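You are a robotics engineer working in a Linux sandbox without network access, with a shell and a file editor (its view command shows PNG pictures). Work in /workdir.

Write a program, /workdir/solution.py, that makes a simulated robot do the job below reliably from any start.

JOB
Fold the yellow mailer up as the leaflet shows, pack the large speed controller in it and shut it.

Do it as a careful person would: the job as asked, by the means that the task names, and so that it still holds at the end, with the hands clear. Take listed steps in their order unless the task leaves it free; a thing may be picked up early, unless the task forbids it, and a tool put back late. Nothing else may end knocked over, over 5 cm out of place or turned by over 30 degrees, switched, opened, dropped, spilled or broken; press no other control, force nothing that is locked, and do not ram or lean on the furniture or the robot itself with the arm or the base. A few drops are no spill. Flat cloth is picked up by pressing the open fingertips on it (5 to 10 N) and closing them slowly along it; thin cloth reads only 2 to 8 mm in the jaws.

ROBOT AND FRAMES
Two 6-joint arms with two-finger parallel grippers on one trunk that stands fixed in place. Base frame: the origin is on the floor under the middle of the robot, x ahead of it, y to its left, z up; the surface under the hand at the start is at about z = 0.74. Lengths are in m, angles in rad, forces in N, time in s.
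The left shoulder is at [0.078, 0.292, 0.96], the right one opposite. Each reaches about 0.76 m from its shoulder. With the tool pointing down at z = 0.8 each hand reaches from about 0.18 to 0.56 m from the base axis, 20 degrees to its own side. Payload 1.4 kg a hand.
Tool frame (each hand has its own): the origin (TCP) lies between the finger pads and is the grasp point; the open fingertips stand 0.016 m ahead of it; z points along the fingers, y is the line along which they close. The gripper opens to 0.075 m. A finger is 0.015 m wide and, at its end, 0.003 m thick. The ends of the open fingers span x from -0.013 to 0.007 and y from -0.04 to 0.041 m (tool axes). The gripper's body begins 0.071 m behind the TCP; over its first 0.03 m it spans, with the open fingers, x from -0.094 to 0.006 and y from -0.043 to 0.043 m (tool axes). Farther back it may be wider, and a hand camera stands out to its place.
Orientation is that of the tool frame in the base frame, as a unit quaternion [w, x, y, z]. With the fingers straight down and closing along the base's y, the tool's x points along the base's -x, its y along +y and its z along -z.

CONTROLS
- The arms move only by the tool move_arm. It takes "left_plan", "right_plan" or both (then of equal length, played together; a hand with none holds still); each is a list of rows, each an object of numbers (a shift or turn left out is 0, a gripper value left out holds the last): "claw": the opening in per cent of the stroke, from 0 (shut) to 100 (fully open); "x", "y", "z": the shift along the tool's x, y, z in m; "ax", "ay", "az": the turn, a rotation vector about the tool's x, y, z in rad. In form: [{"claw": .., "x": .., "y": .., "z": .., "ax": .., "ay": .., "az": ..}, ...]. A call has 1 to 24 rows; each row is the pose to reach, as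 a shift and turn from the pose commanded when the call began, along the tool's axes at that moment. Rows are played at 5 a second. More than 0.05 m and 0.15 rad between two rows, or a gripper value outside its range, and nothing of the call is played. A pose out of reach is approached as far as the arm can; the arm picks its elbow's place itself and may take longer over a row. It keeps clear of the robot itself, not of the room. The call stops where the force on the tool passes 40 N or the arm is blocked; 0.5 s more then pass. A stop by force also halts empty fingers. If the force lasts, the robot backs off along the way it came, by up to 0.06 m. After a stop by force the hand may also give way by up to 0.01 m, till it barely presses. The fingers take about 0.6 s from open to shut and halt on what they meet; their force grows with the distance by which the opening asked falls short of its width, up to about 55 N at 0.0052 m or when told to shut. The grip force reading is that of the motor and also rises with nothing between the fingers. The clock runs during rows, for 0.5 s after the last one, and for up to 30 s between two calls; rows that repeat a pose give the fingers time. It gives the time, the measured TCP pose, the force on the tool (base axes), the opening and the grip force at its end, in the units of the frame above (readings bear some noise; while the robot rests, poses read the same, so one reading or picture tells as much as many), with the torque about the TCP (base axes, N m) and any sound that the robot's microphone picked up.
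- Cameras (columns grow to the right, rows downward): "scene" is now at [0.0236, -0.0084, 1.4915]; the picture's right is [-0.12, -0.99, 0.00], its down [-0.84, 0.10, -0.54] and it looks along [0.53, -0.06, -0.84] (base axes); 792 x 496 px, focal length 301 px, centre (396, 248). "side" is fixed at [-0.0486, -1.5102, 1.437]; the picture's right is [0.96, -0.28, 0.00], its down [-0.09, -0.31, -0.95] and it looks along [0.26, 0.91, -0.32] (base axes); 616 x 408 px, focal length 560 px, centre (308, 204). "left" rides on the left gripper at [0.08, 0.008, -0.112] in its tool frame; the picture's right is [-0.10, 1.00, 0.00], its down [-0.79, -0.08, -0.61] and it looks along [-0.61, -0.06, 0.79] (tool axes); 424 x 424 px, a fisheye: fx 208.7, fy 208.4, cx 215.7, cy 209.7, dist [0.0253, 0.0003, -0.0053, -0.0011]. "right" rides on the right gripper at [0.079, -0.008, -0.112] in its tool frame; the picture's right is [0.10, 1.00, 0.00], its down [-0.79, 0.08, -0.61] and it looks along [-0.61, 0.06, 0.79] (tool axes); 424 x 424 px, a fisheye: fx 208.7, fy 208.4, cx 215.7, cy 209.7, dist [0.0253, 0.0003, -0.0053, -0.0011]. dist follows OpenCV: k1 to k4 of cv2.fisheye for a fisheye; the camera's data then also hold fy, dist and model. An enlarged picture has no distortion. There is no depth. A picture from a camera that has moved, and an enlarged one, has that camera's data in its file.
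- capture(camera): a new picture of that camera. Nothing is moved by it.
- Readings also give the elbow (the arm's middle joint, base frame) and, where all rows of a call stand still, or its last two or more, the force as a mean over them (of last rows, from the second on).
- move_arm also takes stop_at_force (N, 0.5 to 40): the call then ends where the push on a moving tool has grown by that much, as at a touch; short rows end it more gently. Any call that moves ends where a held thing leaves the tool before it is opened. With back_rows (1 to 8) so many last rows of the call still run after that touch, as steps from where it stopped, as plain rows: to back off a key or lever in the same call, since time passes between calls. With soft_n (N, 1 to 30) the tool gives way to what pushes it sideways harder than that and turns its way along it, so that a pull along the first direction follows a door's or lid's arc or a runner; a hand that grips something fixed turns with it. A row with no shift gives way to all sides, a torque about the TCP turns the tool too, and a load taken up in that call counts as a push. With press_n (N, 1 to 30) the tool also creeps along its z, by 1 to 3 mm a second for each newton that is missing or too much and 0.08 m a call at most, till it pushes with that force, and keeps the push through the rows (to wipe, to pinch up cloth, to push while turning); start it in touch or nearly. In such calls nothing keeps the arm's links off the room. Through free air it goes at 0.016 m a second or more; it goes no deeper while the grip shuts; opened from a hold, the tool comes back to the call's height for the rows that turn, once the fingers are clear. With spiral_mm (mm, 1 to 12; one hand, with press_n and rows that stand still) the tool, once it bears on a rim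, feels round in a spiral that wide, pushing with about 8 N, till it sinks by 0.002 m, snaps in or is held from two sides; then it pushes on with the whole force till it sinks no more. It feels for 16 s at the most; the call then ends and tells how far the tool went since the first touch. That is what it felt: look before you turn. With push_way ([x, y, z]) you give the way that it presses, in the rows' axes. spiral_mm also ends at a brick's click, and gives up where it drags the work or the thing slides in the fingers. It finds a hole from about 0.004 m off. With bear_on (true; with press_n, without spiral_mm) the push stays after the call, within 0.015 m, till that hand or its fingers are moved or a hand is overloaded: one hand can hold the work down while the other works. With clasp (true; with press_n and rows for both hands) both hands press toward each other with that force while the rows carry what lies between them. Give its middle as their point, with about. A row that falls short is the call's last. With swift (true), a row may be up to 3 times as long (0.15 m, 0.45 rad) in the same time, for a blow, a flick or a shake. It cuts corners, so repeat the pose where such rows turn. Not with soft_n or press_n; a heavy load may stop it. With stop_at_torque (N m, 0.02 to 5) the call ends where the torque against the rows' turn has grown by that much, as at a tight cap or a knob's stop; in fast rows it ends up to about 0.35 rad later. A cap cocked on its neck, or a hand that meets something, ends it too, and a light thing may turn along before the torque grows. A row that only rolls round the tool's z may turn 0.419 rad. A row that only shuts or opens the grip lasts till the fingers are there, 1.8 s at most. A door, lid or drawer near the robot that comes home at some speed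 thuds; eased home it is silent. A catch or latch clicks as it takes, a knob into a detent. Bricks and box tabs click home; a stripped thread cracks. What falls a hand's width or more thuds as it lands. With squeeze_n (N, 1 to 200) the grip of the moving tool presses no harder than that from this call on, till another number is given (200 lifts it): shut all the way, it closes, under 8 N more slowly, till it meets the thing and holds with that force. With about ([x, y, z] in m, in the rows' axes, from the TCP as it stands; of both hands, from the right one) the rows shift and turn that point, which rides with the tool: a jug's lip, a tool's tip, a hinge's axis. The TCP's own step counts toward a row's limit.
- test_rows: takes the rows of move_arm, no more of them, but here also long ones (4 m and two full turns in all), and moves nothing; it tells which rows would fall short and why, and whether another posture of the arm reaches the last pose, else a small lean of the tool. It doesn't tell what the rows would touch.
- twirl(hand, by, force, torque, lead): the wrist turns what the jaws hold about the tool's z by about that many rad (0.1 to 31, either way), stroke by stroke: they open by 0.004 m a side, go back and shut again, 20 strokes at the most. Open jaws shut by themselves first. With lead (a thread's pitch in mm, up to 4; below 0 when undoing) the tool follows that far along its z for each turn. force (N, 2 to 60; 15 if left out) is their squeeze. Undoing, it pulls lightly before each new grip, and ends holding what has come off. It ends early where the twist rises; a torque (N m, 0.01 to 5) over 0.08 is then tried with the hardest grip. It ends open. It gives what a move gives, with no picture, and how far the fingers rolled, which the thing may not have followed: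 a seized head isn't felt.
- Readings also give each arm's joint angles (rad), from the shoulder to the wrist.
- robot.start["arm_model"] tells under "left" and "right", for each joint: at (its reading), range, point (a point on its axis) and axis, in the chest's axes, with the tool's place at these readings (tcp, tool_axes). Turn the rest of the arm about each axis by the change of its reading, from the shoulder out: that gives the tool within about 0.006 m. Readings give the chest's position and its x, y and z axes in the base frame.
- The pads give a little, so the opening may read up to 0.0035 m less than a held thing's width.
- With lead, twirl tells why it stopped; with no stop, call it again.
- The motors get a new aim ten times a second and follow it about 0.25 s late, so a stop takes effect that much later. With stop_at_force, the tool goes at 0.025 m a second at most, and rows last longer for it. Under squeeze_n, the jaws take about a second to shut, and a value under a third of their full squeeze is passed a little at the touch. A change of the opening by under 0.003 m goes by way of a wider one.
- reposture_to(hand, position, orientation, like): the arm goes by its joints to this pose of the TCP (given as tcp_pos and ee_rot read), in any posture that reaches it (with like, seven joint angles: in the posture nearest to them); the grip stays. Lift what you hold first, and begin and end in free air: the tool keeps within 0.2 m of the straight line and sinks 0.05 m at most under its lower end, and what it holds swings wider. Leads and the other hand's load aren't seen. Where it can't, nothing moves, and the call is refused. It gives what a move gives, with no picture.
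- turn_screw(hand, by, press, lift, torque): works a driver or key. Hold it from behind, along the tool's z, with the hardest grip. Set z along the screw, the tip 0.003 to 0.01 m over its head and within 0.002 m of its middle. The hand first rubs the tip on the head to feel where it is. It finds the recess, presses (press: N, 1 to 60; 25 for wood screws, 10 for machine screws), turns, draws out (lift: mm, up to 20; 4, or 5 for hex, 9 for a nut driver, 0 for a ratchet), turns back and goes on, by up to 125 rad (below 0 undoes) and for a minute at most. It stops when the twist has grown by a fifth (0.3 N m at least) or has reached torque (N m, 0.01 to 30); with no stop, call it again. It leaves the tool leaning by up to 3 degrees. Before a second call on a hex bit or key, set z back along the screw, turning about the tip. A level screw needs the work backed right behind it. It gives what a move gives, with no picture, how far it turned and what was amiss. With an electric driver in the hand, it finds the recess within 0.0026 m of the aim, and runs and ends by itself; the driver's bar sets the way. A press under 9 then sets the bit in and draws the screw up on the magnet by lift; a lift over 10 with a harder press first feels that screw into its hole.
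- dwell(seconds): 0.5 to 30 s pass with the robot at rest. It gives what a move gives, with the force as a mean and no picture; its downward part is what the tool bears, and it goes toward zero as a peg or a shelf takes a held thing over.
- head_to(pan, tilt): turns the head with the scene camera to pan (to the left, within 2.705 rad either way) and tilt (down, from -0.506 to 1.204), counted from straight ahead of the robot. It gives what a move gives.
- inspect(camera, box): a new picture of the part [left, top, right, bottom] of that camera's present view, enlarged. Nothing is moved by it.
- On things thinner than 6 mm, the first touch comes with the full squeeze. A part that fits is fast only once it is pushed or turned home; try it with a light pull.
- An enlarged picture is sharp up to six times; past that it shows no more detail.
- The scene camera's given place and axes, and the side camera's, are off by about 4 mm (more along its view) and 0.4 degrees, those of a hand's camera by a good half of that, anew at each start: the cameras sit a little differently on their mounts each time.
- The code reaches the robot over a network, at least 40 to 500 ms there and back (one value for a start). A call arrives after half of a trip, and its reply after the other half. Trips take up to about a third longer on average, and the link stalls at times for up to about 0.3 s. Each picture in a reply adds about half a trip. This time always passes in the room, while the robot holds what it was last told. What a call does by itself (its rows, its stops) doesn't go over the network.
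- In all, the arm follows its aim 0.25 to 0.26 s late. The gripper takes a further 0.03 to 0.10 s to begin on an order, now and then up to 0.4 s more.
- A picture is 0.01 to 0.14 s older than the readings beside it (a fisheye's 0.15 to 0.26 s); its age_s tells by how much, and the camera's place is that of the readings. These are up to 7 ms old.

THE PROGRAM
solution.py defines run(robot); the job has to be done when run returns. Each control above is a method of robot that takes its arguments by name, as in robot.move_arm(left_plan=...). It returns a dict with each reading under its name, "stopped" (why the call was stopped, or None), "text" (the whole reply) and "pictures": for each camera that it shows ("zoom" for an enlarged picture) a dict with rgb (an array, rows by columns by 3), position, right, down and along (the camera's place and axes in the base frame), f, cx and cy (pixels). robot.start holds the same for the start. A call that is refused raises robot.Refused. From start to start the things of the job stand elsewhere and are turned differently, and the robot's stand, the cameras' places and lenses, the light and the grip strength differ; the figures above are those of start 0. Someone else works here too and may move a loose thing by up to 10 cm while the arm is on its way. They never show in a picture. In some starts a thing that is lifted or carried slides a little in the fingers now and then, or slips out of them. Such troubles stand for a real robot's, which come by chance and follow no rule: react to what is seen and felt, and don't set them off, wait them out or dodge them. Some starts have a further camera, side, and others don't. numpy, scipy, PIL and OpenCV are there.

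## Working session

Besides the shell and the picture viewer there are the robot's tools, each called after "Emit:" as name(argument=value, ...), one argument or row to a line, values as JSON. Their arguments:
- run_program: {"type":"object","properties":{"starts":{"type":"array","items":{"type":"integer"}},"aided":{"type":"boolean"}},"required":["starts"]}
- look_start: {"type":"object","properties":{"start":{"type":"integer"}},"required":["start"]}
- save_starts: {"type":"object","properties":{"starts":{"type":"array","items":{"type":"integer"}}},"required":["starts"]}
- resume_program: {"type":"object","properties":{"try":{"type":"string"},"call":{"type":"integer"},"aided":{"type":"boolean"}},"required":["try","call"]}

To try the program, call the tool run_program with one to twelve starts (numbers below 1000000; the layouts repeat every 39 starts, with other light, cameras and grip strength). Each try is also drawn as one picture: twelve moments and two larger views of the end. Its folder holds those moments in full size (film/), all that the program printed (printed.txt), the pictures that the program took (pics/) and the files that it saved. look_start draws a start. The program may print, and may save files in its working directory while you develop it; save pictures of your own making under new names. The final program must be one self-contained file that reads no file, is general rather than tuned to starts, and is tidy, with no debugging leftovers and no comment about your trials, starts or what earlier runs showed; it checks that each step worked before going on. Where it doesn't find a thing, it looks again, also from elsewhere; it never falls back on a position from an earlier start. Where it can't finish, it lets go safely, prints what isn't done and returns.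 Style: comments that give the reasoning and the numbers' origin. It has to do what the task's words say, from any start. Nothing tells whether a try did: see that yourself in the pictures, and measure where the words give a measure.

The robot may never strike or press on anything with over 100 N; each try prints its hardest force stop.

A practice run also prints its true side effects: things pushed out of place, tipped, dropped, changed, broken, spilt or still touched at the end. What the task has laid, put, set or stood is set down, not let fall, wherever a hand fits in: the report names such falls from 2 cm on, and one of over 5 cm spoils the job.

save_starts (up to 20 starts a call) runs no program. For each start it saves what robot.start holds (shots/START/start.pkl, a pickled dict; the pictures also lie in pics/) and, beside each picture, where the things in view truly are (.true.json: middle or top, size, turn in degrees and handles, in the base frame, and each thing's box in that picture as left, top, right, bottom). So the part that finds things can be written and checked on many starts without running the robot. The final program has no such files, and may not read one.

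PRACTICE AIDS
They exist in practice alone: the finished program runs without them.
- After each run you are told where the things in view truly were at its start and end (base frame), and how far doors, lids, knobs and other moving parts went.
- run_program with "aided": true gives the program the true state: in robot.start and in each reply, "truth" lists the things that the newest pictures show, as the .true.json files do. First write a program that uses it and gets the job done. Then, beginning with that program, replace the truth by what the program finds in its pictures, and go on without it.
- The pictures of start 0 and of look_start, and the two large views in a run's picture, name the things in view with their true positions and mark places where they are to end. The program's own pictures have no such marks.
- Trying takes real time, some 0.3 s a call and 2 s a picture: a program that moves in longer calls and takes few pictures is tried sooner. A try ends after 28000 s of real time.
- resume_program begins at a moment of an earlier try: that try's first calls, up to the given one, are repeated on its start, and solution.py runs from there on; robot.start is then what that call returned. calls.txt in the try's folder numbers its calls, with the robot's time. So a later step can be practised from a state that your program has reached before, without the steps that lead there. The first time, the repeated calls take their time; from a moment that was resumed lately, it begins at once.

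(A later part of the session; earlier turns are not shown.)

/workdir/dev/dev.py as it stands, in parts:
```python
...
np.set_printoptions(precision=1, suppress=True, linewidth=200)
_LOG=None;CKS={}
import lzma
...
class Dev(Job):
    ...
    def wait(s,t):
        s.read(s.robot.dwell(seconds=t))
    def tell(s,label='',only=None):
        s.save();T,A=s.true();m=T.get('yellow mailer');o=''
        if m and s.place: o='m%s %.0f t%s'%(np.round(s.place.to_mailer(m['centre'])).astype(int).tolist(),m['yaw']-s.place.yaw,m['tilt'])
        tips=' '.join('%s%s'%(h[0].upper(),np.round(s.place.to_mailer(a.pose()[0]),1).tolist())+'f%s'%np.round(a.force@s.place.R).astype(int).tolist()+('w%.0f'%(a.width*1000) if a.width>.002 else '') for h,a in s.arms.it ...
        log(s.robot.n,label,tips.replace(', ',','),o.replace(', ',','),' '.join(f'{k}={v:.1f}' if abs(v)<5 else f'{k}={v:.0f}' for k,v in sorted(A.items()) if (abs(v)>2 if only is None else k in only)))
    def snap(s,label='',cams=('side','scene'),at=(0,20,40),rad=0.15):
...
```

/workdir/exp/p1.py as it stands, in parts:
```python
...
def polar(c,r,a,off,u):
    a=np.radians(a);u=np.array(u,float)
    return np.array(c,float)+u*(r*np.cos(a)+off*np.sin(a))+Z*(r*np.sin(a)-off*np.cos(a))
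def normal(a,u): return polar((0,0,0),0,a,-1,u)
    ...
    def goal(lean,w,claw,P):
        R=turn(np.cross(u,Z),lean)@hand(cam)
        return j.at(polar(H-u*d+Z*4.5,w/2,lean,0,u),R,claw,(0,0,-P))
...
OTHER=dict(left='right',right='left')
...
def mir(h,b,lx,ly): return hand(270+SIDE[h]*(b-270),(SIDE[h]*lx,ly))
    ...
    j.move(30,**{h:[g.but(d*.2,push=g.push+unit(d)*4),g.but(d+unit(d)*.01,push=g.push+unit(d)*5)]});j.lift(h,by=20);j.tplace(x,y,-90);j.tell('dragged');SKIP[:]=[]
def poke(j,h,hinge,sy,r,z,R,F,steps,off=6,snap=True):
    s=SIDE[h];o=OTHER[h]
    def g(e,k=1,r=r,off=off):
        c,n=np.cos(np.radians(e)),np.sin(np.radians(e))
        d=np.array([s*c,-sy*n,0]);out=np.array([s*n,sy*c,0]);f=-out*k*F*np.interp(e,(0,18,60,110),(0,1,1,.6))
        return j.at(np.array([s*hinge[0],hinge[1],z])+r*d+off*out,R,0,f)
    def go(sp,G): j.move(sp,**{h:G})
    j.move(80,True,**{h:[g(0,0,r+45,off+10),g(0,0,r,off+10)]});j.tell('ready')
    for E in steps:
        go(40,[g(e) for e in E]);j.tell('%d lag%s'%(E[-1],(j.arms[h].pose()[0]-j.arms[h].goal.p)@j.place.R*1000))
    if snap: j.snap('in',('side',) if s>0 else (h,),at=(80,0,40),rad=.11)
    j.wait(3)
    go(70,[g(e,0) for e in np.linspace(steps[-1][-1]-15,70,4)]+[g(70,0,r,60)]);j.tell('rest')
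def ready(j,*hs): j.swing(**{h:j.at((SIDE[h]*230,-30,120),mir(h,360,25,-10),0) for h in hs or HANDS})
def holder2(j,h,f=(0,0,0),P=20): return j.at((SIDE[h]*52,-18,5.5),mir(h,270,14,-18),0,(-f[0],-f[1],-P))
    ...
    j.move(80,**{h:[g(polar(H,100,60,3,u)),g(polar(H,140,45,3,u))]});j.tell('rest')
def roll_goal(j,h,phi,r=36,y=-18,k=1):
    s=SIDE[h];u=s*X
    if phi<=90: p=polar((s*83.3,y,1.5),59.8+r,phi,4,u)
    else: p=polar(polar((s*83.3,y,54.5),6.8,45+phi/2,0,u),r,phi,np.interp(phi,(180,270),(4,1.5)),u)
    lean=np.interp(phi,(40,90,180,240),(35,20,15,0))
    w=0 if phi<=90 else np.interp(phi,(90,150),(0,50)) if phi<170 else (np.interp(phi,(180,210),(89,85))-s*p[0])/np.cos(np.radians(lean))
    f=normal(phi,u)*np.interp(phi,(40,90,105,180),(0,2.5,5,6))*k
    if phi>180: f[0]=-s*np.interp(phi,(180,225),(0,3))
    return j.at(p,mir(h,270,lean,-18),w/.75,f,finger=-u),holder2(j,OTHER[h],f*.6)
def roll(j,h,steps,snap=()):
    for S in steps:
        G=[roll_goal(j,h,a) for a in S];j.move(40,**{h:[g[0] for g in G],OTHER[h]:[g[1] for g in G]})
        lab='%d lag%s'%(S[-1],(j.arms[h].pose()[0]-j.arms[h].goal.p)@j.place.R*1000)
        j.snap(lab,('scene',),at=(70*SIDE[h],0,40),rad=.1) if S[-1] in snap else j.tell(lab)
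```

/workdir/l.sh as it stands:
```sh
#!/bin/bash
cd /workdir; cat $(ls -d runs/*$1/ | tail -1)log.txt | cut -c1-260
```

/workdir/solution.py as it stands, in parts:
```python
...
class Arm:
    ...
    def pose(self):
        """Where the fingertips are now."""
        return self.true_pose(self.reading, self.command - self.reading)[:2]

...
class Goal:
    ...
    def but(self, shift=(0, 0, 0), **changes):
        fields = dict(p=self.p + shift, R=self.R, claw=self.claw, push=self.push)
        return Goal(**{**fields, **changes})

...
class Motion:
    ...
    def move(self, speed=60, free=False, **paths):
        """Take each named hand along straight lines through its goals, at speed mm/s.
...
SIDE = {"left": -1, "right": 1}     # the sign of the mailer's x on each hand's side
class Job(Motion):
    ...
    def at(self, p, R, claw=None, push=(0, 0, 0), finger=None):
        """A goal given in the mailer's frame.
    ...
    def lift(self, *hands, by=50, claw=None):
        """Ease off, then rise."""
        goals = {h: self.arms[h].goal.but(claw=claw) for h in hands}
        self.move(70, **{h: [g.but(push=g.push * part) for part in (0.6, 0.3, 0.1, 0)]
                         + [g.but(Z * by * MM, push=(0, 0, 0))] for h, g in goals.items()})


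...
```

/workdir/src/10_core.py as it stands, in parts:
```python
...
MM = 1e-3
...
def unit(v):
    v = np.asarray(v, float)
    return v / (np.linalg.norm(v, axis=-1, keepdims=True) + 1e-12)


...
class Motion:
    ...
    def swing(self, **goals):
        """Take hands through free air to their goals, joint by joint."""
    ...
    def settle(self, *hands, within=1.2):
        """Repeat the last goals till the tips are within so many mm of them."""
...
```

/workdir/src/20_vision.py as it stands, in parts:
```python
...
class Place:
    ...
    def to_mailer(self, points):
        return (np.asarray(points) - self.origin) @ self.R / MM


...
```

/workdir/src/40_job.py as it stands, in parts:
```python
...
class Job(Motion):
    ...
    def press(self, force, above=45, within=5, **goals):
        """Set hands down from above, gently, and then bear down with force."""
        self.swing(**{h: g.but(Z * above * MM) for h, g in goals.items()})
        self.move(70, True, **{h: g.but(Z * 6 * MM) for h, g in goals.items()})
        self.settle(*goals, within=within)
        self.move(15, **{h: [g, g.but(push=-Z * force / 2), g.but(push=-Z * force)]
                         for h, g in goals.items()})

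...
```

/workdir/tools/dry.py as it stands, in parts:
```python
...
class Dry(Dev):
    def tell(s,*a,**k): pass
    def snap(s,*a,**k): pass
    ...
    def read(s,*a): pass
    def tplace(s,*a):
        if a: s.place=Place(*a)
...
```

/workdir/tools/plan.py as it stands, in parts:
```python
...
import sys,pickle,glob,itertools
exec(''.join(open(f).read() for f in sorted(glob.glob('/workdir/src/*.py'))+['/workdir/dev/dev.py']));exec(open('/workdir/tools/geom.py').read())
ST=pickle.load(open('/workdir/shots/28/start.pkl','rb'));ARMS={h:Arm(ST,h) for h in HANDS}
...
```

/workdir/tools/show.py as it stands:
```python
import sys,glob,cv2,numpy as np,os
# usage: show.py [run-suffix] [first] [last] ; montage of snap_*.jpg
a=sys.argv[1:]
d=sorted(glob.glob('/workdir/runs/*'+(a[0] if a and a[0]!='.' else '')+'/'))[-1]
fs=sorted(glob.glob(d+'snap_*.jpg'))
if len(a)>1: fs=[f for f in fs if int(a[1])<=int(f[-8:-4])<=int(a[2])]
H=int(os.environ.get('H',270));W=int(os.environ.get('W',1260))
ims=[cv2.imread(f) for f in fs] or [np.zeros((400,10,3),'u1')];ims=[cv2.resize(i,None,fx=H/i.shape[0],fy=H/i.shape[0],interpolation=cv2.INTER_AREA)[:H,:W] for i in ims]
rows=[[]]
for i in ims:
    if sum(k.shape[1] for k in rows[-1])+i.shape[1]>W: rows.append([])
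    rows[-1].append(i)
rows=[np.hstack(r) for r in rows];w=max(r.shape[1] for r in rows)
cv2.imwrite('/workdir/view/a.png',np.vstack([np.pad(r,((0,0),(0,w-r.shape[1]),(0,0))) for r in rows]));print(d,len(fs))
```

Emit:
resume_program(
  try="035_start28",
  call=185,
  aided=true,
)

```text
start 28: the program ran to its end; ended at 475 s after 26 calls; force stops 0; side effects: return box is still touched; return box right side is still touched; return box right roll is still touched; return box right inner is still touched; picture: runs/036_start28/film.png
truly, at the start (base frame, m): yellow mailer middle [0.406, 0.127, 0.741], turned -70.0 degrees; large speed controller middle [0.524, -0.156, 0.758], turned 98.0 degrees; yellow mailer inside top [0.41, 0.128, 0.743], turned -70.0 degrees; blue plug middle [0.372, -0.531, 0.746], turned -180.0 degrees; orange plug middle [0.317, -0.531, 0.746], turned -180.0 degrees; blue lead middle [0.375, -0.415, 0.743]; orange lead middle [0.32, -0.415, 0.743]; red plug middle [0.262, -0.529, 0.746], turned -180.0 degrees; red lead middle [0.265, -0.415, 0.743]; yellow mailer left front ear middle [0.299, 0.197, 0.741], turned to -0.0 degrees (shut 90.0, open 0.0); yellow mailer left outer wall middle [0.369, 0.23, 0.741], turned to -0.0 degrees (shut 90.0, open 0.0); yellow mailer front wall middle [0.333, 0.1, 0.741], turned to 0.0 degrees (shut 90.0, open 0.0); blue plug middle [0.372, -0.298, 0.746], turned 0.0 degrees; yellow mailer left wall top middle [0.359, 0.258, 0.741], turned to -0.0 degrees (shut 90.0, open 0.0); orange plug middle [0.317, -0.298, 0.746], turned 0.0 degrees; yellow mailer left inner wall middle [0.349, 0.285, 0.741], turned to -0.0 degrees (shut 90.0, open 0.0)
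truly, at the end (base frame, m): yellow mailer middle [0.42, 0.067, 0.741], turned -87.0 degrees; large speed controller middle [0.524, -0.156, 0.758], turned 98.0 degrees; yellow mailer inside top [0.424, 0.067, 0.743], turned -87.0 degrees; yellow mailer right front ear middle [0.388, -0.013, 0.772], turned to 93.8 degrees (shut 90.0, open 0.0); yellow mailer right wall top middle [0.425, -0.015, 0.798], turned to -4.2 degrees (shut 90.0, open 0.0); yellow mailer right outer wall middle [0.425, -0.016, 0.768], turned to 91.4 degrees (shut 90.0, open 0.0); yellow mailer right inner wall middle [0.425, -0.016, 0.827], turned to 1.3 degrees (shut 90.0, open 0.0); yellow mailer left front ear middle [0.356, 0.166, 0.766], turned to -0.5 degrees (shut 90.0, open 0.0); yellow mailer left outer wall middle [0.414, 0.177, 0.742], turned to 0.1 degrees (shut 90.0, open 0.0); yellow mailer front wall middle [0.362, 0.064, 0.767], turned to 74.2 degrees (shut 90.0, open 0.0); yellow mailer right back ear middle [0.461, -0.009, 0.772], turned to 93.7 degrees (shut 90.0, open 0.0); yellow mailer left wall top middle [0.413, 0.207, 0.742], turned to 0.5 degrees (shut 90.0, open 0.0); yellow mailer left back ear middle [0.475, 0.172, 0.765], turned to -4.8 degrees (shut 90.0, open 0.0); yellow mailer back wall middle [0.479, 0.07, 0.767], turned to 74.0 degrees (shut 90.0, open 0.0); yellow mailer left inner wall middle [0.411, 0.235, 0.745], turned to 6.5 degrees (shut 90.0, open 0.0); yellow mailer right lid wing middle [0.497, -0.02, 0.843], turned to 0.0 degrees (shut 90.0, open 0.0)
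truly, parts that move: yellow mailer left front ear turns from 90 (shut) to 0 (open) degrees: -0 at the start, -0.6 to -0 on the way, -0.5 at the end; yellow mailer left outer wall turns from 90 (shut) to 0 (open) degrees: -0 at the start, -0 to 0.1 on the way, 0.1 at the end; yellow mailer front wall turns from 90 (shut) to 0 (open) degrees: 0 at the start, 0 to 89.2 on the way, 74.2 at the end; yellow mailer left wall top turns from 90 (shut) to 0 (open) degrees: -0 at the start, -0 to 0.6 on the way, 0.5 at the end; yellow mailer left inner wall turns from 90 (shut) to 0 (open) degrees: -0 at the start, -0 to 6.5 on the way, 6.5 at the end; yellow mailer left lid wing turns from 90 (shut) to 0 (open) degrees: 0.1 at the start, 0.1 to 0.1 on the way, 0.1 at the end; yellow mailer right inner wall turns from 90 (shut) to 0 (open) degrees: 7.3 at the start, 1.3 to 18.2 on the way, 1.3 at the end; yellow mailer right wall top turns from 90 (shut) to 0 (open) degrees: -1.5 at the start, -7 to 7 on the way, -4.2 at the end
```

```bash
cd /workdir; ./l.sh; H=270 python3 tools/show.py
```

```text
190 dragged L[-25.4,-11.7,25.8]f[0,-1,-2] R[220.1,-97.9,121.5]f[-2,3,0] m[1,1,1] 0 t0 B=74 F=74 lI=6 lbe=-4.8 lid=10 rbe=83 rfe=91
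199 under L[-53.0,-20.8,5.4]f[1,1,20] R[173.1,-22.4,21.6]f[3,2,-2]w45 m[1,1,1] 0 t0 B=74 F=74 lI=6 lbe=-4.8 rI=11 rbe=83 rfe=91
200 up L[-53.1,-20.7,5.4]f[1,1,20] R[73.4,-23.8,116.7]f[3,-5,0]w45 m[1,1,1] 0 t0 B=74 F=74 lI=6 lbe=-4.8 rI=18 rO=78 rT=7 rbe=85 rfe=91
201 rest L[-53.0,-20.8,5.4]f[1,1,20] R[167.5,-23.0,113.8]f[-1,-1,-3]w45 m[1,1,1] 0 t0 B=74 F=74 lI=6 lbe=-4.8 rI=11 rO=37 rfe=91
203 90 lag[-13.3   3.2   7.3] L[-50.7,-19.6,6.7]f[-1,0,20] R[74.0,-14.8,104.6]f[3,-4,0] m[1,1,1] 0 t0 B=74 F=74 lI=6 lbe=-4.8 rI=15 rO=89 rT=4.7 rbe=89 rfe=91
205 snap 135 lag[-12.   -2.6  -3.2] L[-50.8,-19.5,6.8]f[-1,1,20] R[63.9,-19.8,80.4]f[3,-4,1]w38 m[1,1,1] 0 t0 B=74 F=74 lI=6 lbe=-4.8 rI=14 rO=90 rT=4.0 rbe=90 rfe=91
207 snap 180 lag[ 16.4 -11.2 -20.3] L[-51.6,-19.4,6.5]f[-1,-1,20] R[82.1,-28.2,36.9]f[3,-3,0]w50 m[1,1,1] 0 t0 B=74 F=74 lI=6 lbe=-4.8 rI=12 rO=64 rbe=83 rfe=91
209 snap 225 lag[  1.6 -18.9   2.5] L[-50.7,-19.6,6.4]f[-1,2,19] R[68.9,-36.7,34.9]f[6,-7,8]w36 m[1,1,1] 0 t0 B=74 F=74 lI=6 lbe=-4.8 rO=88 rT=-4.7 rbe=89 rfe=91
210 255 lag[ -2.  -17.   13.1] L[-50.8,-19.2,6.4]f[-2,0,19] R[73.2,-35.0,34.2]f[2,-3,13]w20 m[1,1,1] 0 t0 B=74 F=74 lI=6 lbe=-4.8 rO=92 rT=-7 rbe=98 rfe=98
  !! 211 ['stopped in row 4 (right hand): the held thing left the tool; the commanded pose is now the measured one']
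EXC [('experiment', 856), ('roll', 844), ('move', 254), ('follow', 753), ('follow', 299), ('play', 330)] Failed('stopped in row 4 (right hand): the held thing left the tool; the commanded pose is now the measured one')
/workdir/runs/036_start28/ 3
```

View /workdir/view/a.png

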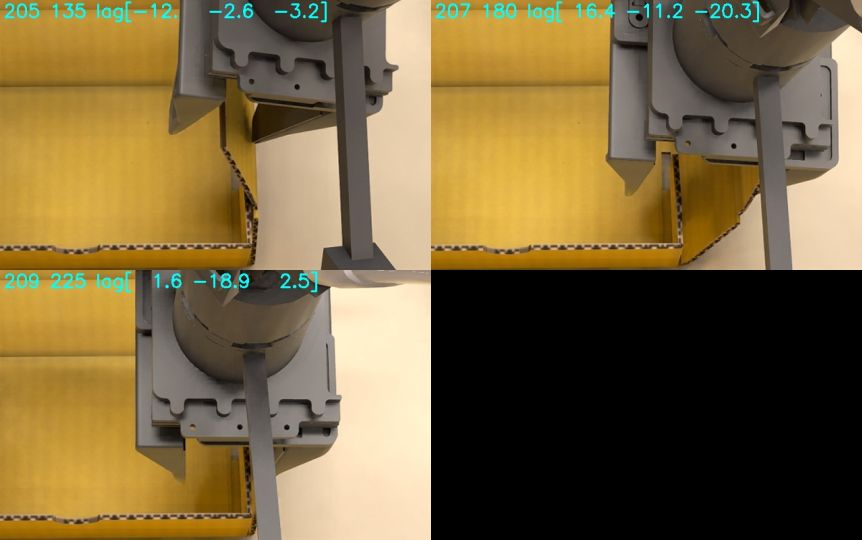

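```bash
cd /workdir; python3 - <<'E'
s=open('exp/p1.py').read()
a=s.index('def roll_goal');b=s.index('def roll(')
s=s[:a]+'''def roll_goal(j,h,phi,r=27,y=-14,k=1):
    s=SIDE[h];u=s*X
    if phi<=90: p=polar((s*83.3,y,1.5),59.8+r,phi,2,u)
    else: p=polar(polar((s*83.3,y,54.5),6.8,45+phi/2,0,u),r,phi,np.interp(phi,(180,270),(3,1.5)),u)
    lean=np.interp(phi,(40,90,215,255),(20,12,12,0))
    w=np.interp(phi,(40,90),(0,55)) if phi<=90 else min(55,(np.interp(phi,(180,215),(102,85))-s*p[0])/np.cos(np.radians(lean)))
    f=normal(min(phi,170),u)*np.interp(phi,(40,90,115,180,215,270),(0,1.5,5,8,8,2))*k
    if phi>170: f[0]=-s*np.interp(phi,(170,225),(1.4,3))
    return j.at(p,mir(h,270,lean,-18),w/.75,f,finger=-u),holder2(j,OTHER[h],f*.6)
'''+s[b:]
open('exp/p1.py','w').write(s)
s=open('dev/dev.py').read()
s=s.replace("(abs(v)>2 if only is None else k in only)))","abs(v-SEEN_A.get(k,0))>.8));SEEN_A.update({k:v for k,v in A.items() if abs(v-SEEN_A.get(k,0))>.8})").replace("_LOG=None;","_LOG=None;SEEN_A={};SEEN_P={};")
s=s.replace("if a.pose()[0][2]<0.96)","if a.pose()[0][2]<0.96 and np.linalg.norm(a.pose()[0]-SEEN_P.get(h,0))>.0015);SEEN_P.update({h:a.pose()[0] for h,a in s.arms.items()})")
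open('dev/dev.py','w').write(s)
E
cat exp/p1.py - <<'E' | ./b.sh
RESUME=(36,201)
def experiment(j):
    ANG.update({'front':74,'back':73,'lid':10,'right back ear':85,'right front ear':90})
    SKIP[:]=['right inner','right top','right outer','right front ear']
    g=roll_goal(j,'right',28)[0];j.move(80,right=[g.but(j.place.R@[.04,0,.01]),g])
    roll(j,'right',((45,60,75,90),(105,120),(135,150),(165,180),(195,210),(225,),(240,),(255,),(268,)),snap=(150,210,240,268))
    j.move(right=j.arms['right'].goal.but(claw=8));j.wait(1);j.tell('pinch')
    j.lift('right',by=70,claw=35);j.lift('left',by=70);j.snap('off',at=(60,0,30),rad=.1)
E
sed -i "s/j.snap(lab,('scene',)/j.snap(lab,('scene',h)/" solution.py; python3 tools/dry.py
```

```text
dry done
```

Emit:
resume_program(
  try="036_start28",
  call=201,
  aided=true,
)

```text
start 28: the program ran to its end; ended at 486 s after 24 calls; force stops 0; side effects: none; picture: runs/037_start28/film.png
truly, at the start (base frame, m): yellow mailer middle [0.406, 0.127, 0.741], turned -70.0 degrees; large speed controller middle [0.524, -0.156, 0.758], turned 98.0 degrees; yellow mailer inside top [0.41, 0.128, 0.743], turned -70.0 degrees; blue plug middle [0.372, -0.531, 0.746], turned -180.0 degrees; orange plug middle [0.317, -0.531, 0.746], turned -180.0 degrees; blue lead middle [0.375, -0.415, 0.743]; orange lead middle [0.32, -0.415, 0.743]; red plug middle [0.262, -0.529, 0.746], turned -180.0 degrees; red lead middle [0.265, -0.415, 0.743]; yellow mailer left front ear middle [0.299, 0.197, 0.741], turned to -0.0 degrees (shut 90.0, open 0.0); yellow mailer left outer wall middle [0.369, 0.23, 0.741], turned to -0.0 degrees (shut 90.0, open 0.0); yellow mailer front wall middle [0.333, 0.1, 0.741],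 turned to 0.0 degrees (shut 90.0, open 0.0); blue plug middle [0.372, -0.298, 0.746], turned 0.0 degrees; yellow mailer left wall top middle [0.359, 0.258, 0.741], turned to -0.0 degrees (shut 90.0, open 0.0); orange plug middle [0.317, -0.298, 0.746], turned 0.0 degrees; yellow mailer left inner wall middle [0.349, 0.285, 0.741], turned to -0.0 degrees (shut 90.0, open 0.0)
truly, at the end (base frame, m): yellow mailer middle [0.421, 0.067, 0.741], turned -86.0 degrees; large speed controller middle [0.524, -0.156, 0.758], turned 98.0 degrees; yellow mailer inside top [0.425, 0.068, 0.743], turned -86.0 degrees; yellow mailer right inner wall middle [0.427, -0.027, 0.802], turned to 65.0 degrees (shut 90.0, open 0.0); yellow mailer right wall top middle [0.428, -0.049, 0.786], turned to 34.7 degrees (shut 90.0, open 0.0); yellow mailer right front ear middle [0.39, -0.015, 0.771], turned to 88.7 degrees (shut 90.0, open 0.0); yellow mailer left front ear middle [0.357, 0.166, 0.766], turned to -0.5 degrees (shut 90.0, open 0.0); yellow mailer right lid wing middle [0.495, -0.019, 0.844], turned to 0.0 degrees (shut 90.0, open 0.0); yellow mailer front wall middle [0.363, 0.064, 0.767], turned to 76.1 degrees (shut 90.0, open 0.0); yellow mailer right outer wall middle [0.427, -0.033, 0.762], turned to 51.2 degrees (shut 90.0, open 0.0); yellow mailer left lid wing middle [0.483, 0.163, 0.843], turned to 0.1 degrees (shut 90.0, open 0.0); yellow mailer right back ear middle [0.462, -0.013, 0.771], turned to 82.8 degrees (shut 90.0, open 0.0); yellow mailer left outer wall middle [0.414, 0.177, 0.742], turned to 0.3 degrees (shut 90.0, open 0.0); yellow mailer lid middle [0.489, 0.072, 0.843], turned to 9.6 degrees (shut 90.0, open 0.0); yellow mailer left back ear middle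 [0.474, 0.173, 0.765], turned to -4.8 degrees (shut 90.0, open 0.0); yellow mailer back wall middle [0.479, 0.071, 0.767], turned to 76.2 degrees (shut 90.0, open 0.0)
truly, parts that move: yellow mailer left front ear turns from 90 (shut) to 0 (open) degrees: -0 at the start, -0.6 to -0 on the way, -0.5 at the end; yellow mailer left outer wall turns from 90 (shut) to 0 (open) degrees: -0 at the start, -0 to 0.3 on the way, 0.3 at the end; yellow mailer front wall turns from 90 (shut) to 0 (open) degrees: 0 at the start, 0 to 76.1 on the way, 76.1 at the end; yellow mailer left wall top turns from 90 (shut) to 0 (open) degrees: -0 at the start, -0 to 0.5 on the way, 0.5 at the end; yellow mailer left inner wall turns from 90 (shut) to 0 (open) degrees: -0 at the start, -0 to 6.5 on the way, 6.5 at the end; yellow mailer right inner wall turns from 90 (shut) to 0 (open) degrees: 7.5 at the start, 7.5 to 112.3 on the way, 65 at the end; yellow mailer right wall top turns from 90 (shut) to 0 (open) degrees: -1.3 at the start, -1.3 to 68.6 on the way, 34.7 at the end; yellow mailer left lid wing turns from 90 (shut) to 0 (open) degrees: 0.1 at the start, 0.1 to 0.1 on the way, 0.1 at the end
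```

```bash
cd /workdir; ./l.sh; H=250 python3 tools/show.py
```

```text
203 90 lag[-4.7  0.8  1.3] L[-50.8,-20.5,5.8]f[-1,1,20] R[107.5,-12.3,84.0]f[4,-5,0]w55 m[1,1,1] 0 t0 B=74 F=74 lI=6 lbe=-4.8 rI=14 rO=89 rT=3.7 rbe=89 rfe=91
204 120 lag[-11.5   1.1   2. ] R[74.8,-12.4,84.7]f[5,-3,1]w36 m[1,1,1] 0 t0 rI=26 rO=95 rT=14 rbe=107 rfe=108
207 snap 150 lag[-13.5   0.5  -0.4] R[66.5,-12.8,71.5]f[1,0,4]w45 m[1,1,1] 0 t0 rI=31 rO=93 rT=36 rbe=100 rfe=100
208 180 lag[-2.8 -4.3 -7.6] R[73.9,-17.4,49.4]f[1,2,5]w52 m[1,1,1] 0 t0 rI=42 rO=86 rT=69 rbe=88 rfe=89
211 snap 210 lag[ -1.9 -12.8 -12.5] R[68.2,-26.2,30.5]f[2,-2,4]w34 m[1,1,1] 0 t0 rI=81 rO=88 rT=59
212 225 lag[ -0.1 -14.7 -13.3] R[70.6,-28.4,24.0]f[3,-2,1]w28 m[1,1,1] 0 t0 rI=98 rT=53
215 snap 240 lag[  0.  -15.8 -10.3] R[73.3,-29.7,22.7]f[5,-4,2]w24 m[1,1,1] 0 t0 rI=107 rO=89 rT=49
216 255 lag[ -1.7 -16.   -7.4]  m[1,1,1] 0 t0 B=75 rI=110 rT=48
219 snap 268 lag[ -4.1 -14.1  -5. ] R[75.4,-28.1,22.7]f[0,0,-3]w22 m[1,1,1] 0 t0 F=75
221 pinch  m[1,2,1] 1 t0 B=76 rI=112 rT=47
225 snap off L[-51.6,-16.7,75.0]f[0,0,-4] R[74.8,-15.5,99.3]f[0,0,-1]w26 m[1,2,1] 1 t0 lid=10 rI=65 rO=51 rT=35 rbe=83
/workdir/runs/037_start28/ 5
```

View /workdir/view/a.png

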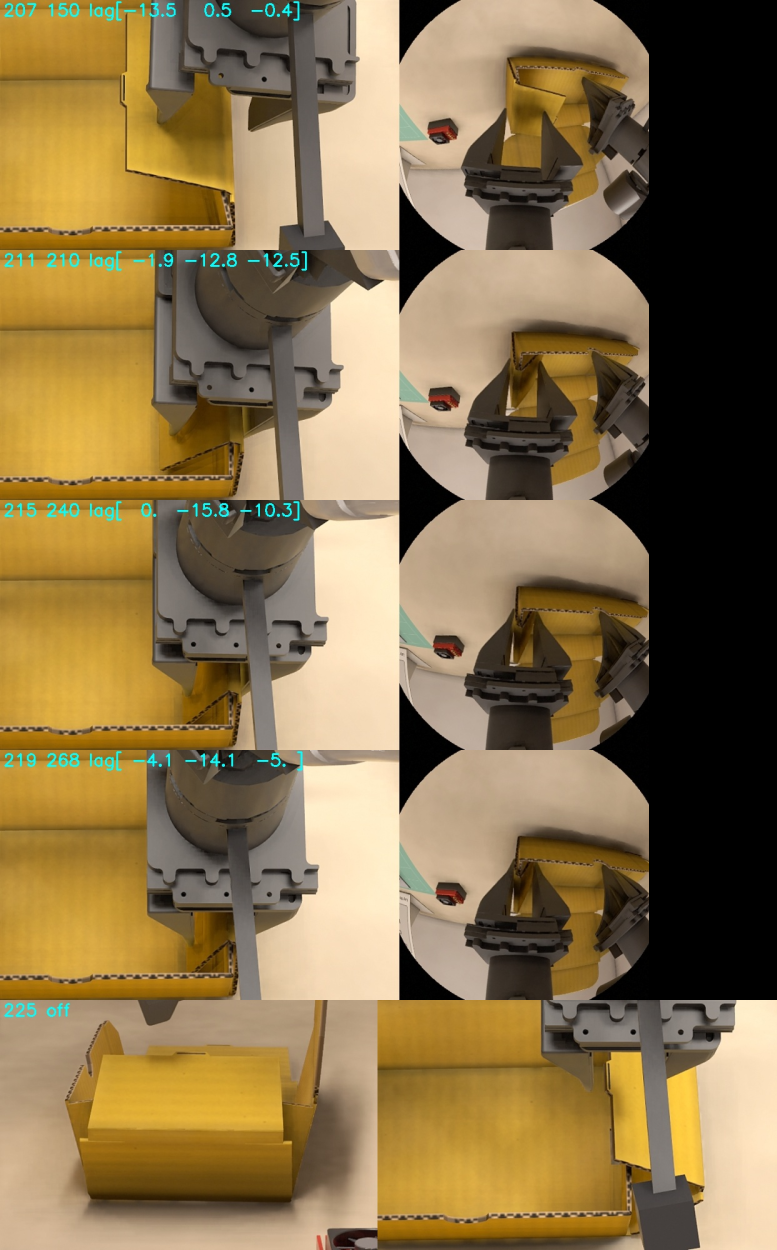

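```bash
cd /workdir; sed -i "s/('w%.0f'%(a.width\*1000) if/('w%.0f g%.0f'%(a.width*1000,s.robot.last[h+'_grasp_force'] if s.robot.last else 0) if/; s/>.0015);SEEN_P/>.0015 or a.pose()[0][2]<0.85 and a.width>.002);SEEN_P/" dev/dev.py; cat exp/p1.py - <<'E' | ./b.sh
RESUME=(37,219)
def experiment(j):
    for sq in(22,35,200):
        j.options=dict(squeeze_n=sq)
        j.move(right=j.arms['right'].goal.but(claw=sq%7));j.wait(1);j.tell('pinch')
    j.snap('pinch',('side','right'),at=(60,0,30),rad=.1)
    j.lift('right',by=70,claw=35);j.lift('left',by=70);j.snap('off',at=(60,0,30),rad=.1)
E
```

```text
(no output)
```

Emit:
resume_program(
  try="037_start28",
  call=219,
  aided=true,
)

```text
start 28: the program ran to its end; ended at 493 s after 12 calls; force stops 0; side effects: none; picture: runs/038_start28/film.png
truly, at the start (base frame, m): yellow mailer middle [0.406, 0.127, 0.741], turned -70.0 degrees; large speed controller middle [0.524, -0.156, 0.758], turned 98.0 degrees; yellow mailer inside top [0.41, 0.128, 0.743], turned -70.0 degrees; blue plug middle [0.372, -0.531, 0.746], turned -180.0 degrees; orange plug middle [0.317, -0.531, 0.746], turned -180.0 degrees; blue lead middle [0.375, -0.415, 0.743]; orange lead middle [0.32, -0.415, 0.743]; red plug middle [0.262, -0.529, 0.746], turned -180.0 degrees; red lead middle [0.265, -0.415, 0.743]; yellow mailer left front ear middle [0.299, 0.197, 0.741], turned to -0.0 degrees (shut 90.0, open 0.0); yellow mailer left outer wall middle [0.369, 0.23, 0.741], turned to -0.0 degrees (shut 90.0, open 0.0); yellow mailer front wall middle [0.333, 0.1, 0.741], turned to 0.0 degrees (shut 90.0, open 0.0); blue plug middle [0.372, -0.298, 0.746], turned 0.0 degrees; yellow mailer left wall top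 middle [0.359, 0.258, 0.741], turned to -0.0 degrees (shut 90.0, open 0.0); orange plug middle [0.317, -0.298, 0.746], turned 0.0 degrees; yellow mailer left inner wall middle [0.349, 0.285, 0.741], turned to -0.0 degrees (shut 90.0, open 0.0)
truly, at the end (base frame, m): yellow mailer middle [0.422, 0.068, 0.741], turned -85.0 degrees; large speed controller middle [0.524, -0.156, 0.758], turned 98.0 degrees; yellow mailer inside top [0.426, 0.068, 0.743], turned -85.0 degrees; yellow mailer right inner wall middle [0.43, -0.025, 0.799], turned to 72.6 degrees (shut 90.0, open 0.0); yellow mailer right wall top middle [0.431, -0.048, 0.786], turned to 34.7 degrees (shut 90.0, open 0.0); yellow mailer right front ear middle [0.394, -0.015, 0.771], turned to 88.8 degrees (shut 90.0, open 0.0); yellow mailer left front ear middle [0.358, 0.165, 0.766], turned to -0.5 degrees (shut 90.0, open 0.0); yellow mailer right lid wing middle [0.493, -0.018, 0.844], turned to 0.0 degrees (shut 90.0, open 0.0); yellow mailer front wall middle [0.366, 0.064, 0.767], turned to 78.4 degrees (shut 90.0, open 0.0); yellow mailer left lid wing middle [0.478, 0.164, 0.844], turned to 0.1 degrees (shut 90.0, open 0.0); yellow mailer right outer wall middle [0.43, -0.032, 0.762], turned to 51.3 degrees (shut 90.0, open 0.0); yellow mailer right back ear middle [0.463, -0.012, 0.77], turned to 82.8 degrees (shut 90.0, open 0.0); yellow mailer lid middle [0.486, 0.073, 0.843], turned to 9.6 degrees (shut 90.0, open 0.0); yellow mailer left outer wall middle [0.414, 0.178, 0.742], turned to 0.3 degrees (shut 90.0, open 0.0); yellow mailer left back ear middle [0.472, 0.174, 0.766], turned to -4.8 degrees (shut 90.0, open 0.0); yellow mailer back wall middle [0.479, 0.072, 0.768], turned to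 78.6 degrees (shut 90.0, open 0.0)
truly, parts that move: yellow mailer left front ear turns from 90 (shut) to 0 (open) degrees: -0 at the start, -0.5 to -0 on the way, -0.5 at the end; yellow mailer left outer wall turns from 90 (shut) to 0 (open) degrees: -0 at the start, -0 to 0.3 on the way, 0.3 at the end; yellow mailer front wall turns from 90 (shut) to 0 (open) degrees: 0 at the start, 0 to 78.4 on the way, 78.4 at the end; yellow mailer left wall top turns from 90 (shut) to 0 (open) degrees: -0 at the start, -0 to 0.5 on the way, 0.5 at the end; yellow mailer left inner wall turns from 90 (shut) to 0 (open) degrees: -0 at the start, -0 to 6.5 on the way, 6.5 at the end; yellow mailer right inner wall turns from 90 (shut) to 0 (open) degrees: 11.4 at the start, 11.4 to 123.4 on the way, 72.6 at the end; yellow mailer left back ear turns from 90 (shut) to 0 (open) degrees: -4.8 at the start, -4.8 to -4.8 on the way, -4.8 at the end; yellow mailer right wall top turns from 90 (shut) to 0 (open) degrees: 1.4 at the start, 1.4 to 68.6 on the way, 34.7 at the end
```

```bash
cd /workdir; ./l.sh; H=300 python3 tools/show.py
```

```text
221 pinch L[-51.0,-19.3,6.4]f[0,0,22] R[76.5,-27.4,22.8]f[-1,2,-1]w19 g20 m[1,2,1] 1 t0 B=76 F=76 lI=6 lbe=-4.8 rI=114 rO=90 rT=48 rbe=89 rfe=89
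223 pinch R[81.3,-25.2,22.6]f[3,-1,-4]w10 g29 m[0,4,2] 1 t0 B=77 F=77 rI=123 rO=90 rT=53
225 pinch R[82.0,-25.1,22.2]f[3,-1,-5]w9 g42 m[0,4,2] 1 t0 B=78 rT=56
227 snap pinch R[82.0,-25.1,22.2]f[3,-1,-5]w9 g42 m[0,4,2] 1 t0 F=78
231 snap off L[-51.9,-17.1,76.3]f[-1,0,-3] R[78.1,-14.5,98.6]f[-1,-1,-2]w26 g0 m[0,4,1] 2 t0 lid=10 rI=73 rO=51 rT=35 rbe=83
/workdir/runs/038_start28/ 2
```

View /workdir/view/a.png

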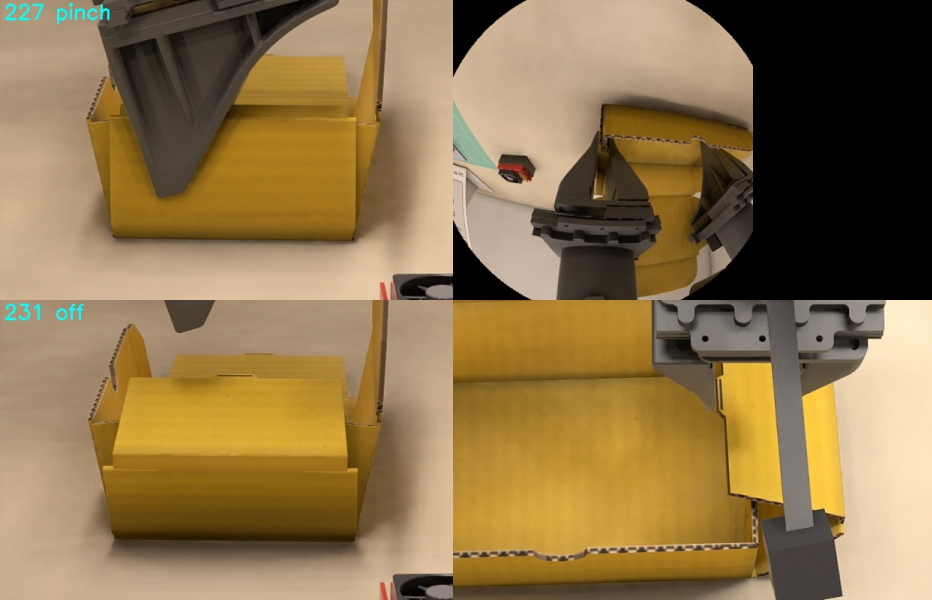

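```bash
cd /workdir; cat exp/p1.py - <<'E' | ./b.sh
RESUME=(32,101)
def experiment(j):
    j.tplace();ready(j);j.tplace();j.tell()
    hold=lambda f,P=22:j.at((45,22,6),mir('right',360,35,-5),0,(0,-f[1]*.6,-P))
    j.press(22,right=hold([0,0],0))
    def g(a,F,r=41):
        f=F*unit(normal(a,-Y)-Z*.6)
        return j.at(polar((-40,-51.5,1.5),r,a,5,-Y),mir('left',360,30,np.interp(a,(90,140),(-10,0))),0,f),hold(f)
    def go(G,sp=40): j.move(sp,left=[x[0] for x in G],right=[x[1] for x in G]);j.tell('lag%s'%((j.arms['left'].pose()[0]-j.arms['left'].goal.p)@j.place.R*1000))
    R=mir('left',360,30,-10)
    j.swing(left=j.at((-40,-100,90),R,0));j.move(left=j.at((-40,-100,36),R,0))
    go([g(90,3)]);go([g(105,5),g(120,7)]);go([g(135,8),g(145,10)])
    for a,F in((150,14),(155,19),(160,25)): go([g(a,F)])
    j.snap('max',('side',),at=(60,-40,20),rad=.1);j.wait(5)
    go([g(a,F) for a,F in((150,12),(140,4),(120,0),(100,0),(80,0),(65,0))]);j.wait(3);j.tell()
E
python3 tools/dry.py
```

```text
BAD keep 69 deck 102 table 29 lim 0.76 (11, 'finger', 'rack')  def go(G,sp=40): j.move(sp,left=[x[0] for x in G],right=[x[1
dry done
```

Emit:
resume_program(
  try="032_start28",
  call=101,
  aided=true,
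)

```text
start 28: the program ran to its end; ended at 261 s after 17 calls; force stops 0; side effects: return box is still touched; picture: runs/039_start28/film.png
truly, at the start (base frame, m): yellow mailer middle [0.406, 0.127, 0.741], turned -70.0 degrees; large speed controller middle [0.524, -0.156, 0.758], turned 98.0 degrees; yellow mailer inside top [0.41, 0.128, 0.743], turned -70.0 degrees; blue plug middle [0.372, -0.531, 0.746], turned -180.0 degrees; orange plug middle [0.317, -0.531, 0.746], turned -180.0 degrees; blue lead middle [0.375, -0.415, 0.743]; orange lead middle [0.32, -0.415, 0.743]; red plug middle [0.262, -0.529, 0.746], turned -180.0 degrees; red lead middle [0.265, -0.415, 0.743]; yellow mailer left front ear middle [0.299, 0.197, 0.741], turned to -0.0 degrees (shut 90.0, open 0.0); yellow mailer left outer wall middle [0.369, 0.23, 0.741], turned to -0.0 degrees (shut 90.0, open 0.0); yellow mailer front wall middle [0.333, 0.1, 0.741], turned to 0.0 degrees (shut 90.0, open 0.0); blue plug middle [0.372, -0.298, 0.746], turned 0.0 degrees; yellow mailer left wall top middle [0.359, 0.258, 0.741], turned to -0.0 degrees (shut 90.0, open 0.0); orange plug middle [0.317, -0.298, 0.746], turned 0.0 degrees; yellow mailer left inner wall middle [0.349, 0.285, 0.741], turned to -0.0 degrees (shut 90.0, open 0.0)
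truly, at the end (base frame, m): yellow mailer middle [0.36, 0.08, 0.741], turned -95.0 degrees; large speed controller middle [0.524, -0.156, 0.758], turned 98.0 degrees; yellow mailer inside top [0.364, 0.08, 0.743], turned -95.0 degrees; yellow mailer left front ear middle [0.304, 0.181, 0.768], turned to -44.2 degrees (shut 90.0, open 0.0); yellow mailer front wall middle [0.311, 0.084, 0.768], turned to 95.5 degrees (shut 90.0, open 0.0); yellow mailer right outer wall middle [0.351, -0.029, 0.742], turned to 0.1 degrees (shut 90.0, open 0.0); yellow mailer right back ear middle [0.428, -0.028, 0.744], turned to 0.0 degrees (shut 90.0, open 0.0); yellow mailer back wall middle [0.438, 0.074, 0.744], turned to 5.7 degrees (shut 90.0, open 0.0); yellow mailer right wall top middle [0.349, -0.059, 0.742], turned to 0.7 degrees (shut 90.0, open 0.0); yellow mailer right front ear middle [0.288, -0.01, 0.768], turned to -44.2 degrees (shut 90.0, open 0.0); yellow mailer left outer wall middle [0.369, 0.19, 0.742], turned to 0.0 degrees (shut 90.0, open 0.0); yellow mailer right inner wall middle [0.346, -0.088, 0.746], turned to 8.7 degrees (shut 90.0, open 0.0); yellow mailer left wall top middle [0.372, 0.22, 0.742], turned to 0.7 degrees (shut 90.0, open 0.0); yellow mailer right lid wing middle [0.507, -0.023, 0.751], turned to 0.0 degrees (shut 90.0, open 0.0); yellow mailer lid middle [0.514, 0.067, 0.751], turned to -0.7 degrees (shut 90.0, open 0.0); yellow mailer left inner wall middle [0.374, 0.248, 0.745], turned to 6.4 degrees (shut 90.0, open 0.0)
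truly, parts that move: yellow mailer left front ear turns from 90 (shut) to 0 (open) degrees: -0 at the start, -78.9 to 0.6 on the way, -44.2 at the end; yellow mailer left outer wall turns from 90 (shut) to 0 (open) degrees: -0 at the start, -0 to 0.5 on the way, 0 at the end; yellow mailer front wall turns from 90 (shut) to 0 (open) degrees: 0 at the start, 0 to 161.4 on the way, 95.5 at the end; yellow mailer left wall top turns from 90 (shut) to 0 (open) degrees: -0 at the start, -0 to 0.7 on the way, 0.7 at the end; yellow mailer left inner wall turns from 90 (shut) to 0 (open) degrees: -0 at the start, -0 to 6.4 on the way, 6.4 at the end; yellow mailer right front ear turns from 90 (shut) to 0 (open) degrees: 0.1 at the start, -78.9 to 0.1 on the way, -44.2 at the end; yellow mailer left back ear turns from 90 (shut) to 0 (open) degrees: -0.1 at the start, -0.1 to -0.1 on the way, -0.1 at the end; yellow mailer back wall turns from 90 (shut) to 0 (open) degrees: 5.7 at the start, 5.7 to 5.7 on the way, 5.7 at the end
```

```bash
cd /workdir; ./l.sh; H=300 python3 tools/show.py
```

```text
102  L[-230.8,-29.9,120.9]f[-1,3,0]w21 g0 R[229.5,-28.9,123.6]f[1,1,1] m[0,2,2] 0 t1 lI=6 rI=9
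108 lag[-0.8  0.3 -0.2] L[-40.8,-56.2,42.3]f[0,-6,3] R[41.9,18.6,9.1]f[-3,2,13] m[1,2,1] 0 t0 B=6 F=91
109 lag[-1.4 -0.5 -3.2] L[-41.4,-35.8,36.3]f[1,-7,2] m[1,2,1] 0 t0 F=125
110 lag[-1.4 -6.7  0.6] L[-41.4,-27.5,29.7]f[0,-7,12] m[1,2,1] 0 t0 F=140 lfe=-11 rfe=-11
111 lag[-2.  -7.   0.8] L[-42.0,-25.5,27.1]f[-1,-7,17] m[1,2,1] 0 t0 F=145 lfe=-23 rfe=-23
112 lag[-1.7 -6.9  1.3] L[-41.7,-23.4,24.6]f[0,-6,20] m[1,2,1] 0 t0 F=150 lfe=-39 rfe=-39
113 lag[-1.6 -5.7 -2. ] L[-41.6,-20.4,18.2]f[2,-8,25] m[1,2,1] 0 t0 F=161 lfe=-78 rfe=-78
115 snap max  m[1,2,1] 0 t0 
117 lag[ 0.5  0.3 -0.1] L[-39.5,-73.1,36.5]f[0,3,-2] m[1,2,1] 0 t0 F=96 lfe=-44 rfe=-44
118   m[1,2,1] 0 t0 
/workdir/runs/039_start28/ 1
```

View /workdir/view/a.png

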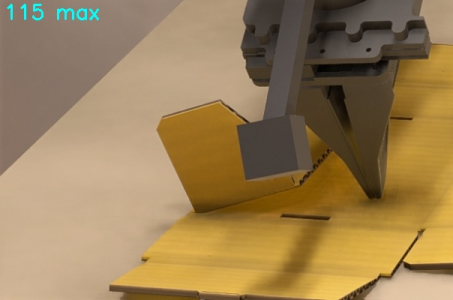

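```bash
cd /workdir; python3 - <<'E'
s=open('exp/p1.py').read()
a=s.index('def poke');b=s.index('def ready')
s=s[:a]+s[b:]+'''
def lag(j,h): return 'lag%s'%np.round((j.arms[h].pose()[0]-j.arms[h].goal.p)@j.place.R*1000).astype(int)
def tip(j,h): return j.place.to_mailer(j.arms[h].pose()[0])
def crease(j,h,H,u,R,r=42):
    for a,F in((145,10),(150,14),(153,17),(155,20),(157,23),(159,26)):
        j.move(40,**{h:j.at(polar(H,r,a,5,u),R,0,F*unit(normal(a,u)-Z))})
        d=tip(j,h)-H;got=np.degrees(np.arctan2(d[2],d@u)+np.arcsin(6/np.hypot(d[2],d@u)));j.tell('crease %.0f'%got)
        if got>148: break
    j.wait(5)
    j.move(50,**{h:[j.at(polar(H,r,a,5,u),R,0,k*F*unit(normal(a,u)-Z)) for a,k in((148,.6),(138,.2),(120,0),(105,0))]})
def front_sweep(j):
    hold=lambda f,P=22:j.at((50,22,6),mir('right',360,35,-5),0,(0,-f[1]*.6,-P))
    j.press(22,right=hold([0,0],0));H=np.array([-42,-51.5,1.5]);R=mir('left',360,30,-5);SKIP[:]=['front']
    j.swing(left=j.at((-42,-100,90),R,0));j.move(80,left=j.at((-42,-100,36),R,0))
    F=[(a,k*unit(normal(a,-Y)-Z*.6)) for a,k in((90,3),(105,5),(120,7),(135,8))]
    j.move(40,left=[j.at(polar(H,42,a,5,-Y),R,0,f) for a,f in F],right=[hold(f) for a,f in F]);j.tell()
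    crease(j,'left',H,-Y,R);j.move(left=j.at((-42,-72,45),R,0));j.lift('left','right',by=70);ANG.update({'front':88,'left front ear':-20,'right front ear':-20});j.tell('front')
def back_sweep(j):
    j.press(16,above=65,right=j.at((30,-5,6),mir('right',360,35,-18),0));SKIP[:]=['flap','lid']
    H=lambda a:np.array([np.interp(a,(90,125),(-48,-25)),51.5,1.5]);RB=lambda a:mir('left',270,np.interp(a,(100,135),(45,20)),np.interp(a,(20,70),(-20,0)))
    def back(a,r=163,M=.2,slide=0): return j.at(polar(H(a),r,a,5,Y),RB(a),0,M/r/MM*(normal(a,Y)-slide*polar((0,0,0),1,a,0,Y)))
    j.move(120,left=j.at((-150,0,110),mir('left',360,30,-5),0))
    j.swing(left=j.at((-95,217,60),RB(0),0));j.move(60,True,left=j.at((-85,217,9),RB(0),0));j.settle('left')
    j.move(30,left=[j.at(p,RB(0),0) for p in((-66,217,9),(-50,214,22))]);j.tell('under');SKIP[:]=['flap','lid','left wing']
    j.move(70,left=[back(a) for a in range(15,91,15)]);j.tell('90 '+lag(j,'left'))
    j.move(100,left=[back(a,M=0) for a in(75,60,45)]);ANG.update(back=40,lid=8);j.lift('right',by=70);j.tell('rest')
    j.press(22,above=60,right=j.at((160,0,6.5),mir('right',360,35,0),100));SKIP[:]=['flap','lid','left wing','back']
    for S in(((60,163,.1),(75,163),(90,158,.25,.5)),((105,135,.3,1),(120,110,.3,1)),((130,85,.3,1),(135,62,.3,1),(138,44,.3,1))):
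        j.move(60,left=[back(*a) for a in S]);j.tell(lag(j,'left'))
    crease(j,'left',H(140),Y,RB(140));j.snap('b',('side',),at=(0,0,60),rad=.17)
    ANG.update({'back':88,'lid':8,'left back ear':-20,'right back ear':-20})
    j.move(70,left=[j.at((-40,62,47),mir('left',270,35,3),0),j.at((-70,85,60),mir('left',270,45,3),0),j.at((-170,85,100),mir('left',270,45,0),0)]);SKIP[:]=[];j.lift('right');ready(j);j.tell('back')
def poke(j,h,sy,top=140):
    s=SIDE[h];R=mir(h,392,45,-20) if sy>0 else mir(h,372,38,0);name=f"{h} {'back' if sy>0 else 'front'} ear";SKIP[:]=[name]
    def g(e,k=1,r=38,off=7,x=0):
        c,n=np.cos(np.radians(e)),np.sin(np.radians(e))
        d=np.array([s*c,-sy*n,0]);out=np.array([s*n,sy*c,0]);f=-out*k*np.interp(e,(-25,0,60,110),(0,1.6,1.6,1.2))-Z*k*np.interp(e,(60,120),(0,1.2))
        return j.at(np.array([s*(80+x),sy*52,np.interp(e,(70,140),(20,13))])+r*d+off*out,R,0,f)
    j.swing(**{h:g(-30,0,x=50).but(Z*.04)})
    j.move(80,True,**{h:[g(-30,0,x=40),g(-30,0,x=3)]});j.tell('ready')
    j.move(45,**{h:[g(e) for e in np.linspace(-15,top,11)]});j.tell(lag(j,h));j.wait(2)
    j.move(70,**{h:[g(e,0) for e in np.linspace(top-15,75,4)]+[g(70,0,x=50)]});j.tell('rest');ANG[name]=82
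def ears(j,h):
    o=OTHER[h];j.press(14,above=65,**{o:j.at((SIDE[o]*22,-8,6.5),mir(o,360,35,-18),0)})
    poke(j,h,1);poke(j,h,-1);j.lift(o,by=70);SKIP[:]=[];ready(j);j.tplace()
'''
open('exp/p1.py','w').write(s)
E
cat exp/p1.py - <<'E' | ./b.sh
RESUME=(39,102)
def experiment(j):
    j.tplace(.36,.08,-95);ANG.update(front=58,back=6)
    front_sweep(j);back_sweep(j);j.tplace();j.snap('walls',at=(0,0,60),rad=.17)
    ears(j,'left');ears(j,'right');j.snap('ears',at=(0,0,60),rad=.17)
E
python3 tools/dry.py
```

```text
BAD keep 21 deck 73 table 26 lim 0.78 (32, 'finger', 'rack') (3.6, 'right front ear', [6, 28, -78], 'r') j.press(16,above=65,right=j.at((30,-5,6),mir('right',360,35,
BAD keep 202 deck 73 table 22 lim 0.61  (3.4, 'left wing', [6, 0, -16], 'l') j.move(30,left=[j.at(p,RB(0),0) for p in((-66,217,9),(-50,21
BAD keep 151 deck 71 table 26 lim 0.78  (1.0, 'front', [6, 28, -78], 'r') j.move(100,left=[back(a,M=0) for a in(75,60,45)]);ANG.update
BAD keep 191 deck 97 table 32 lim 0.81  (3.0, 'front', [6, 23, -70], 'r') o=OTHER[h];j.press(14,above=65,**{o:j.at((SIDE[o]*22,-8,6.5)
the left hand cannot reach [0.451, 0.232, 0.8] j.swing(**{h:g(-30,0,x=50).but(Z*.04)})
```

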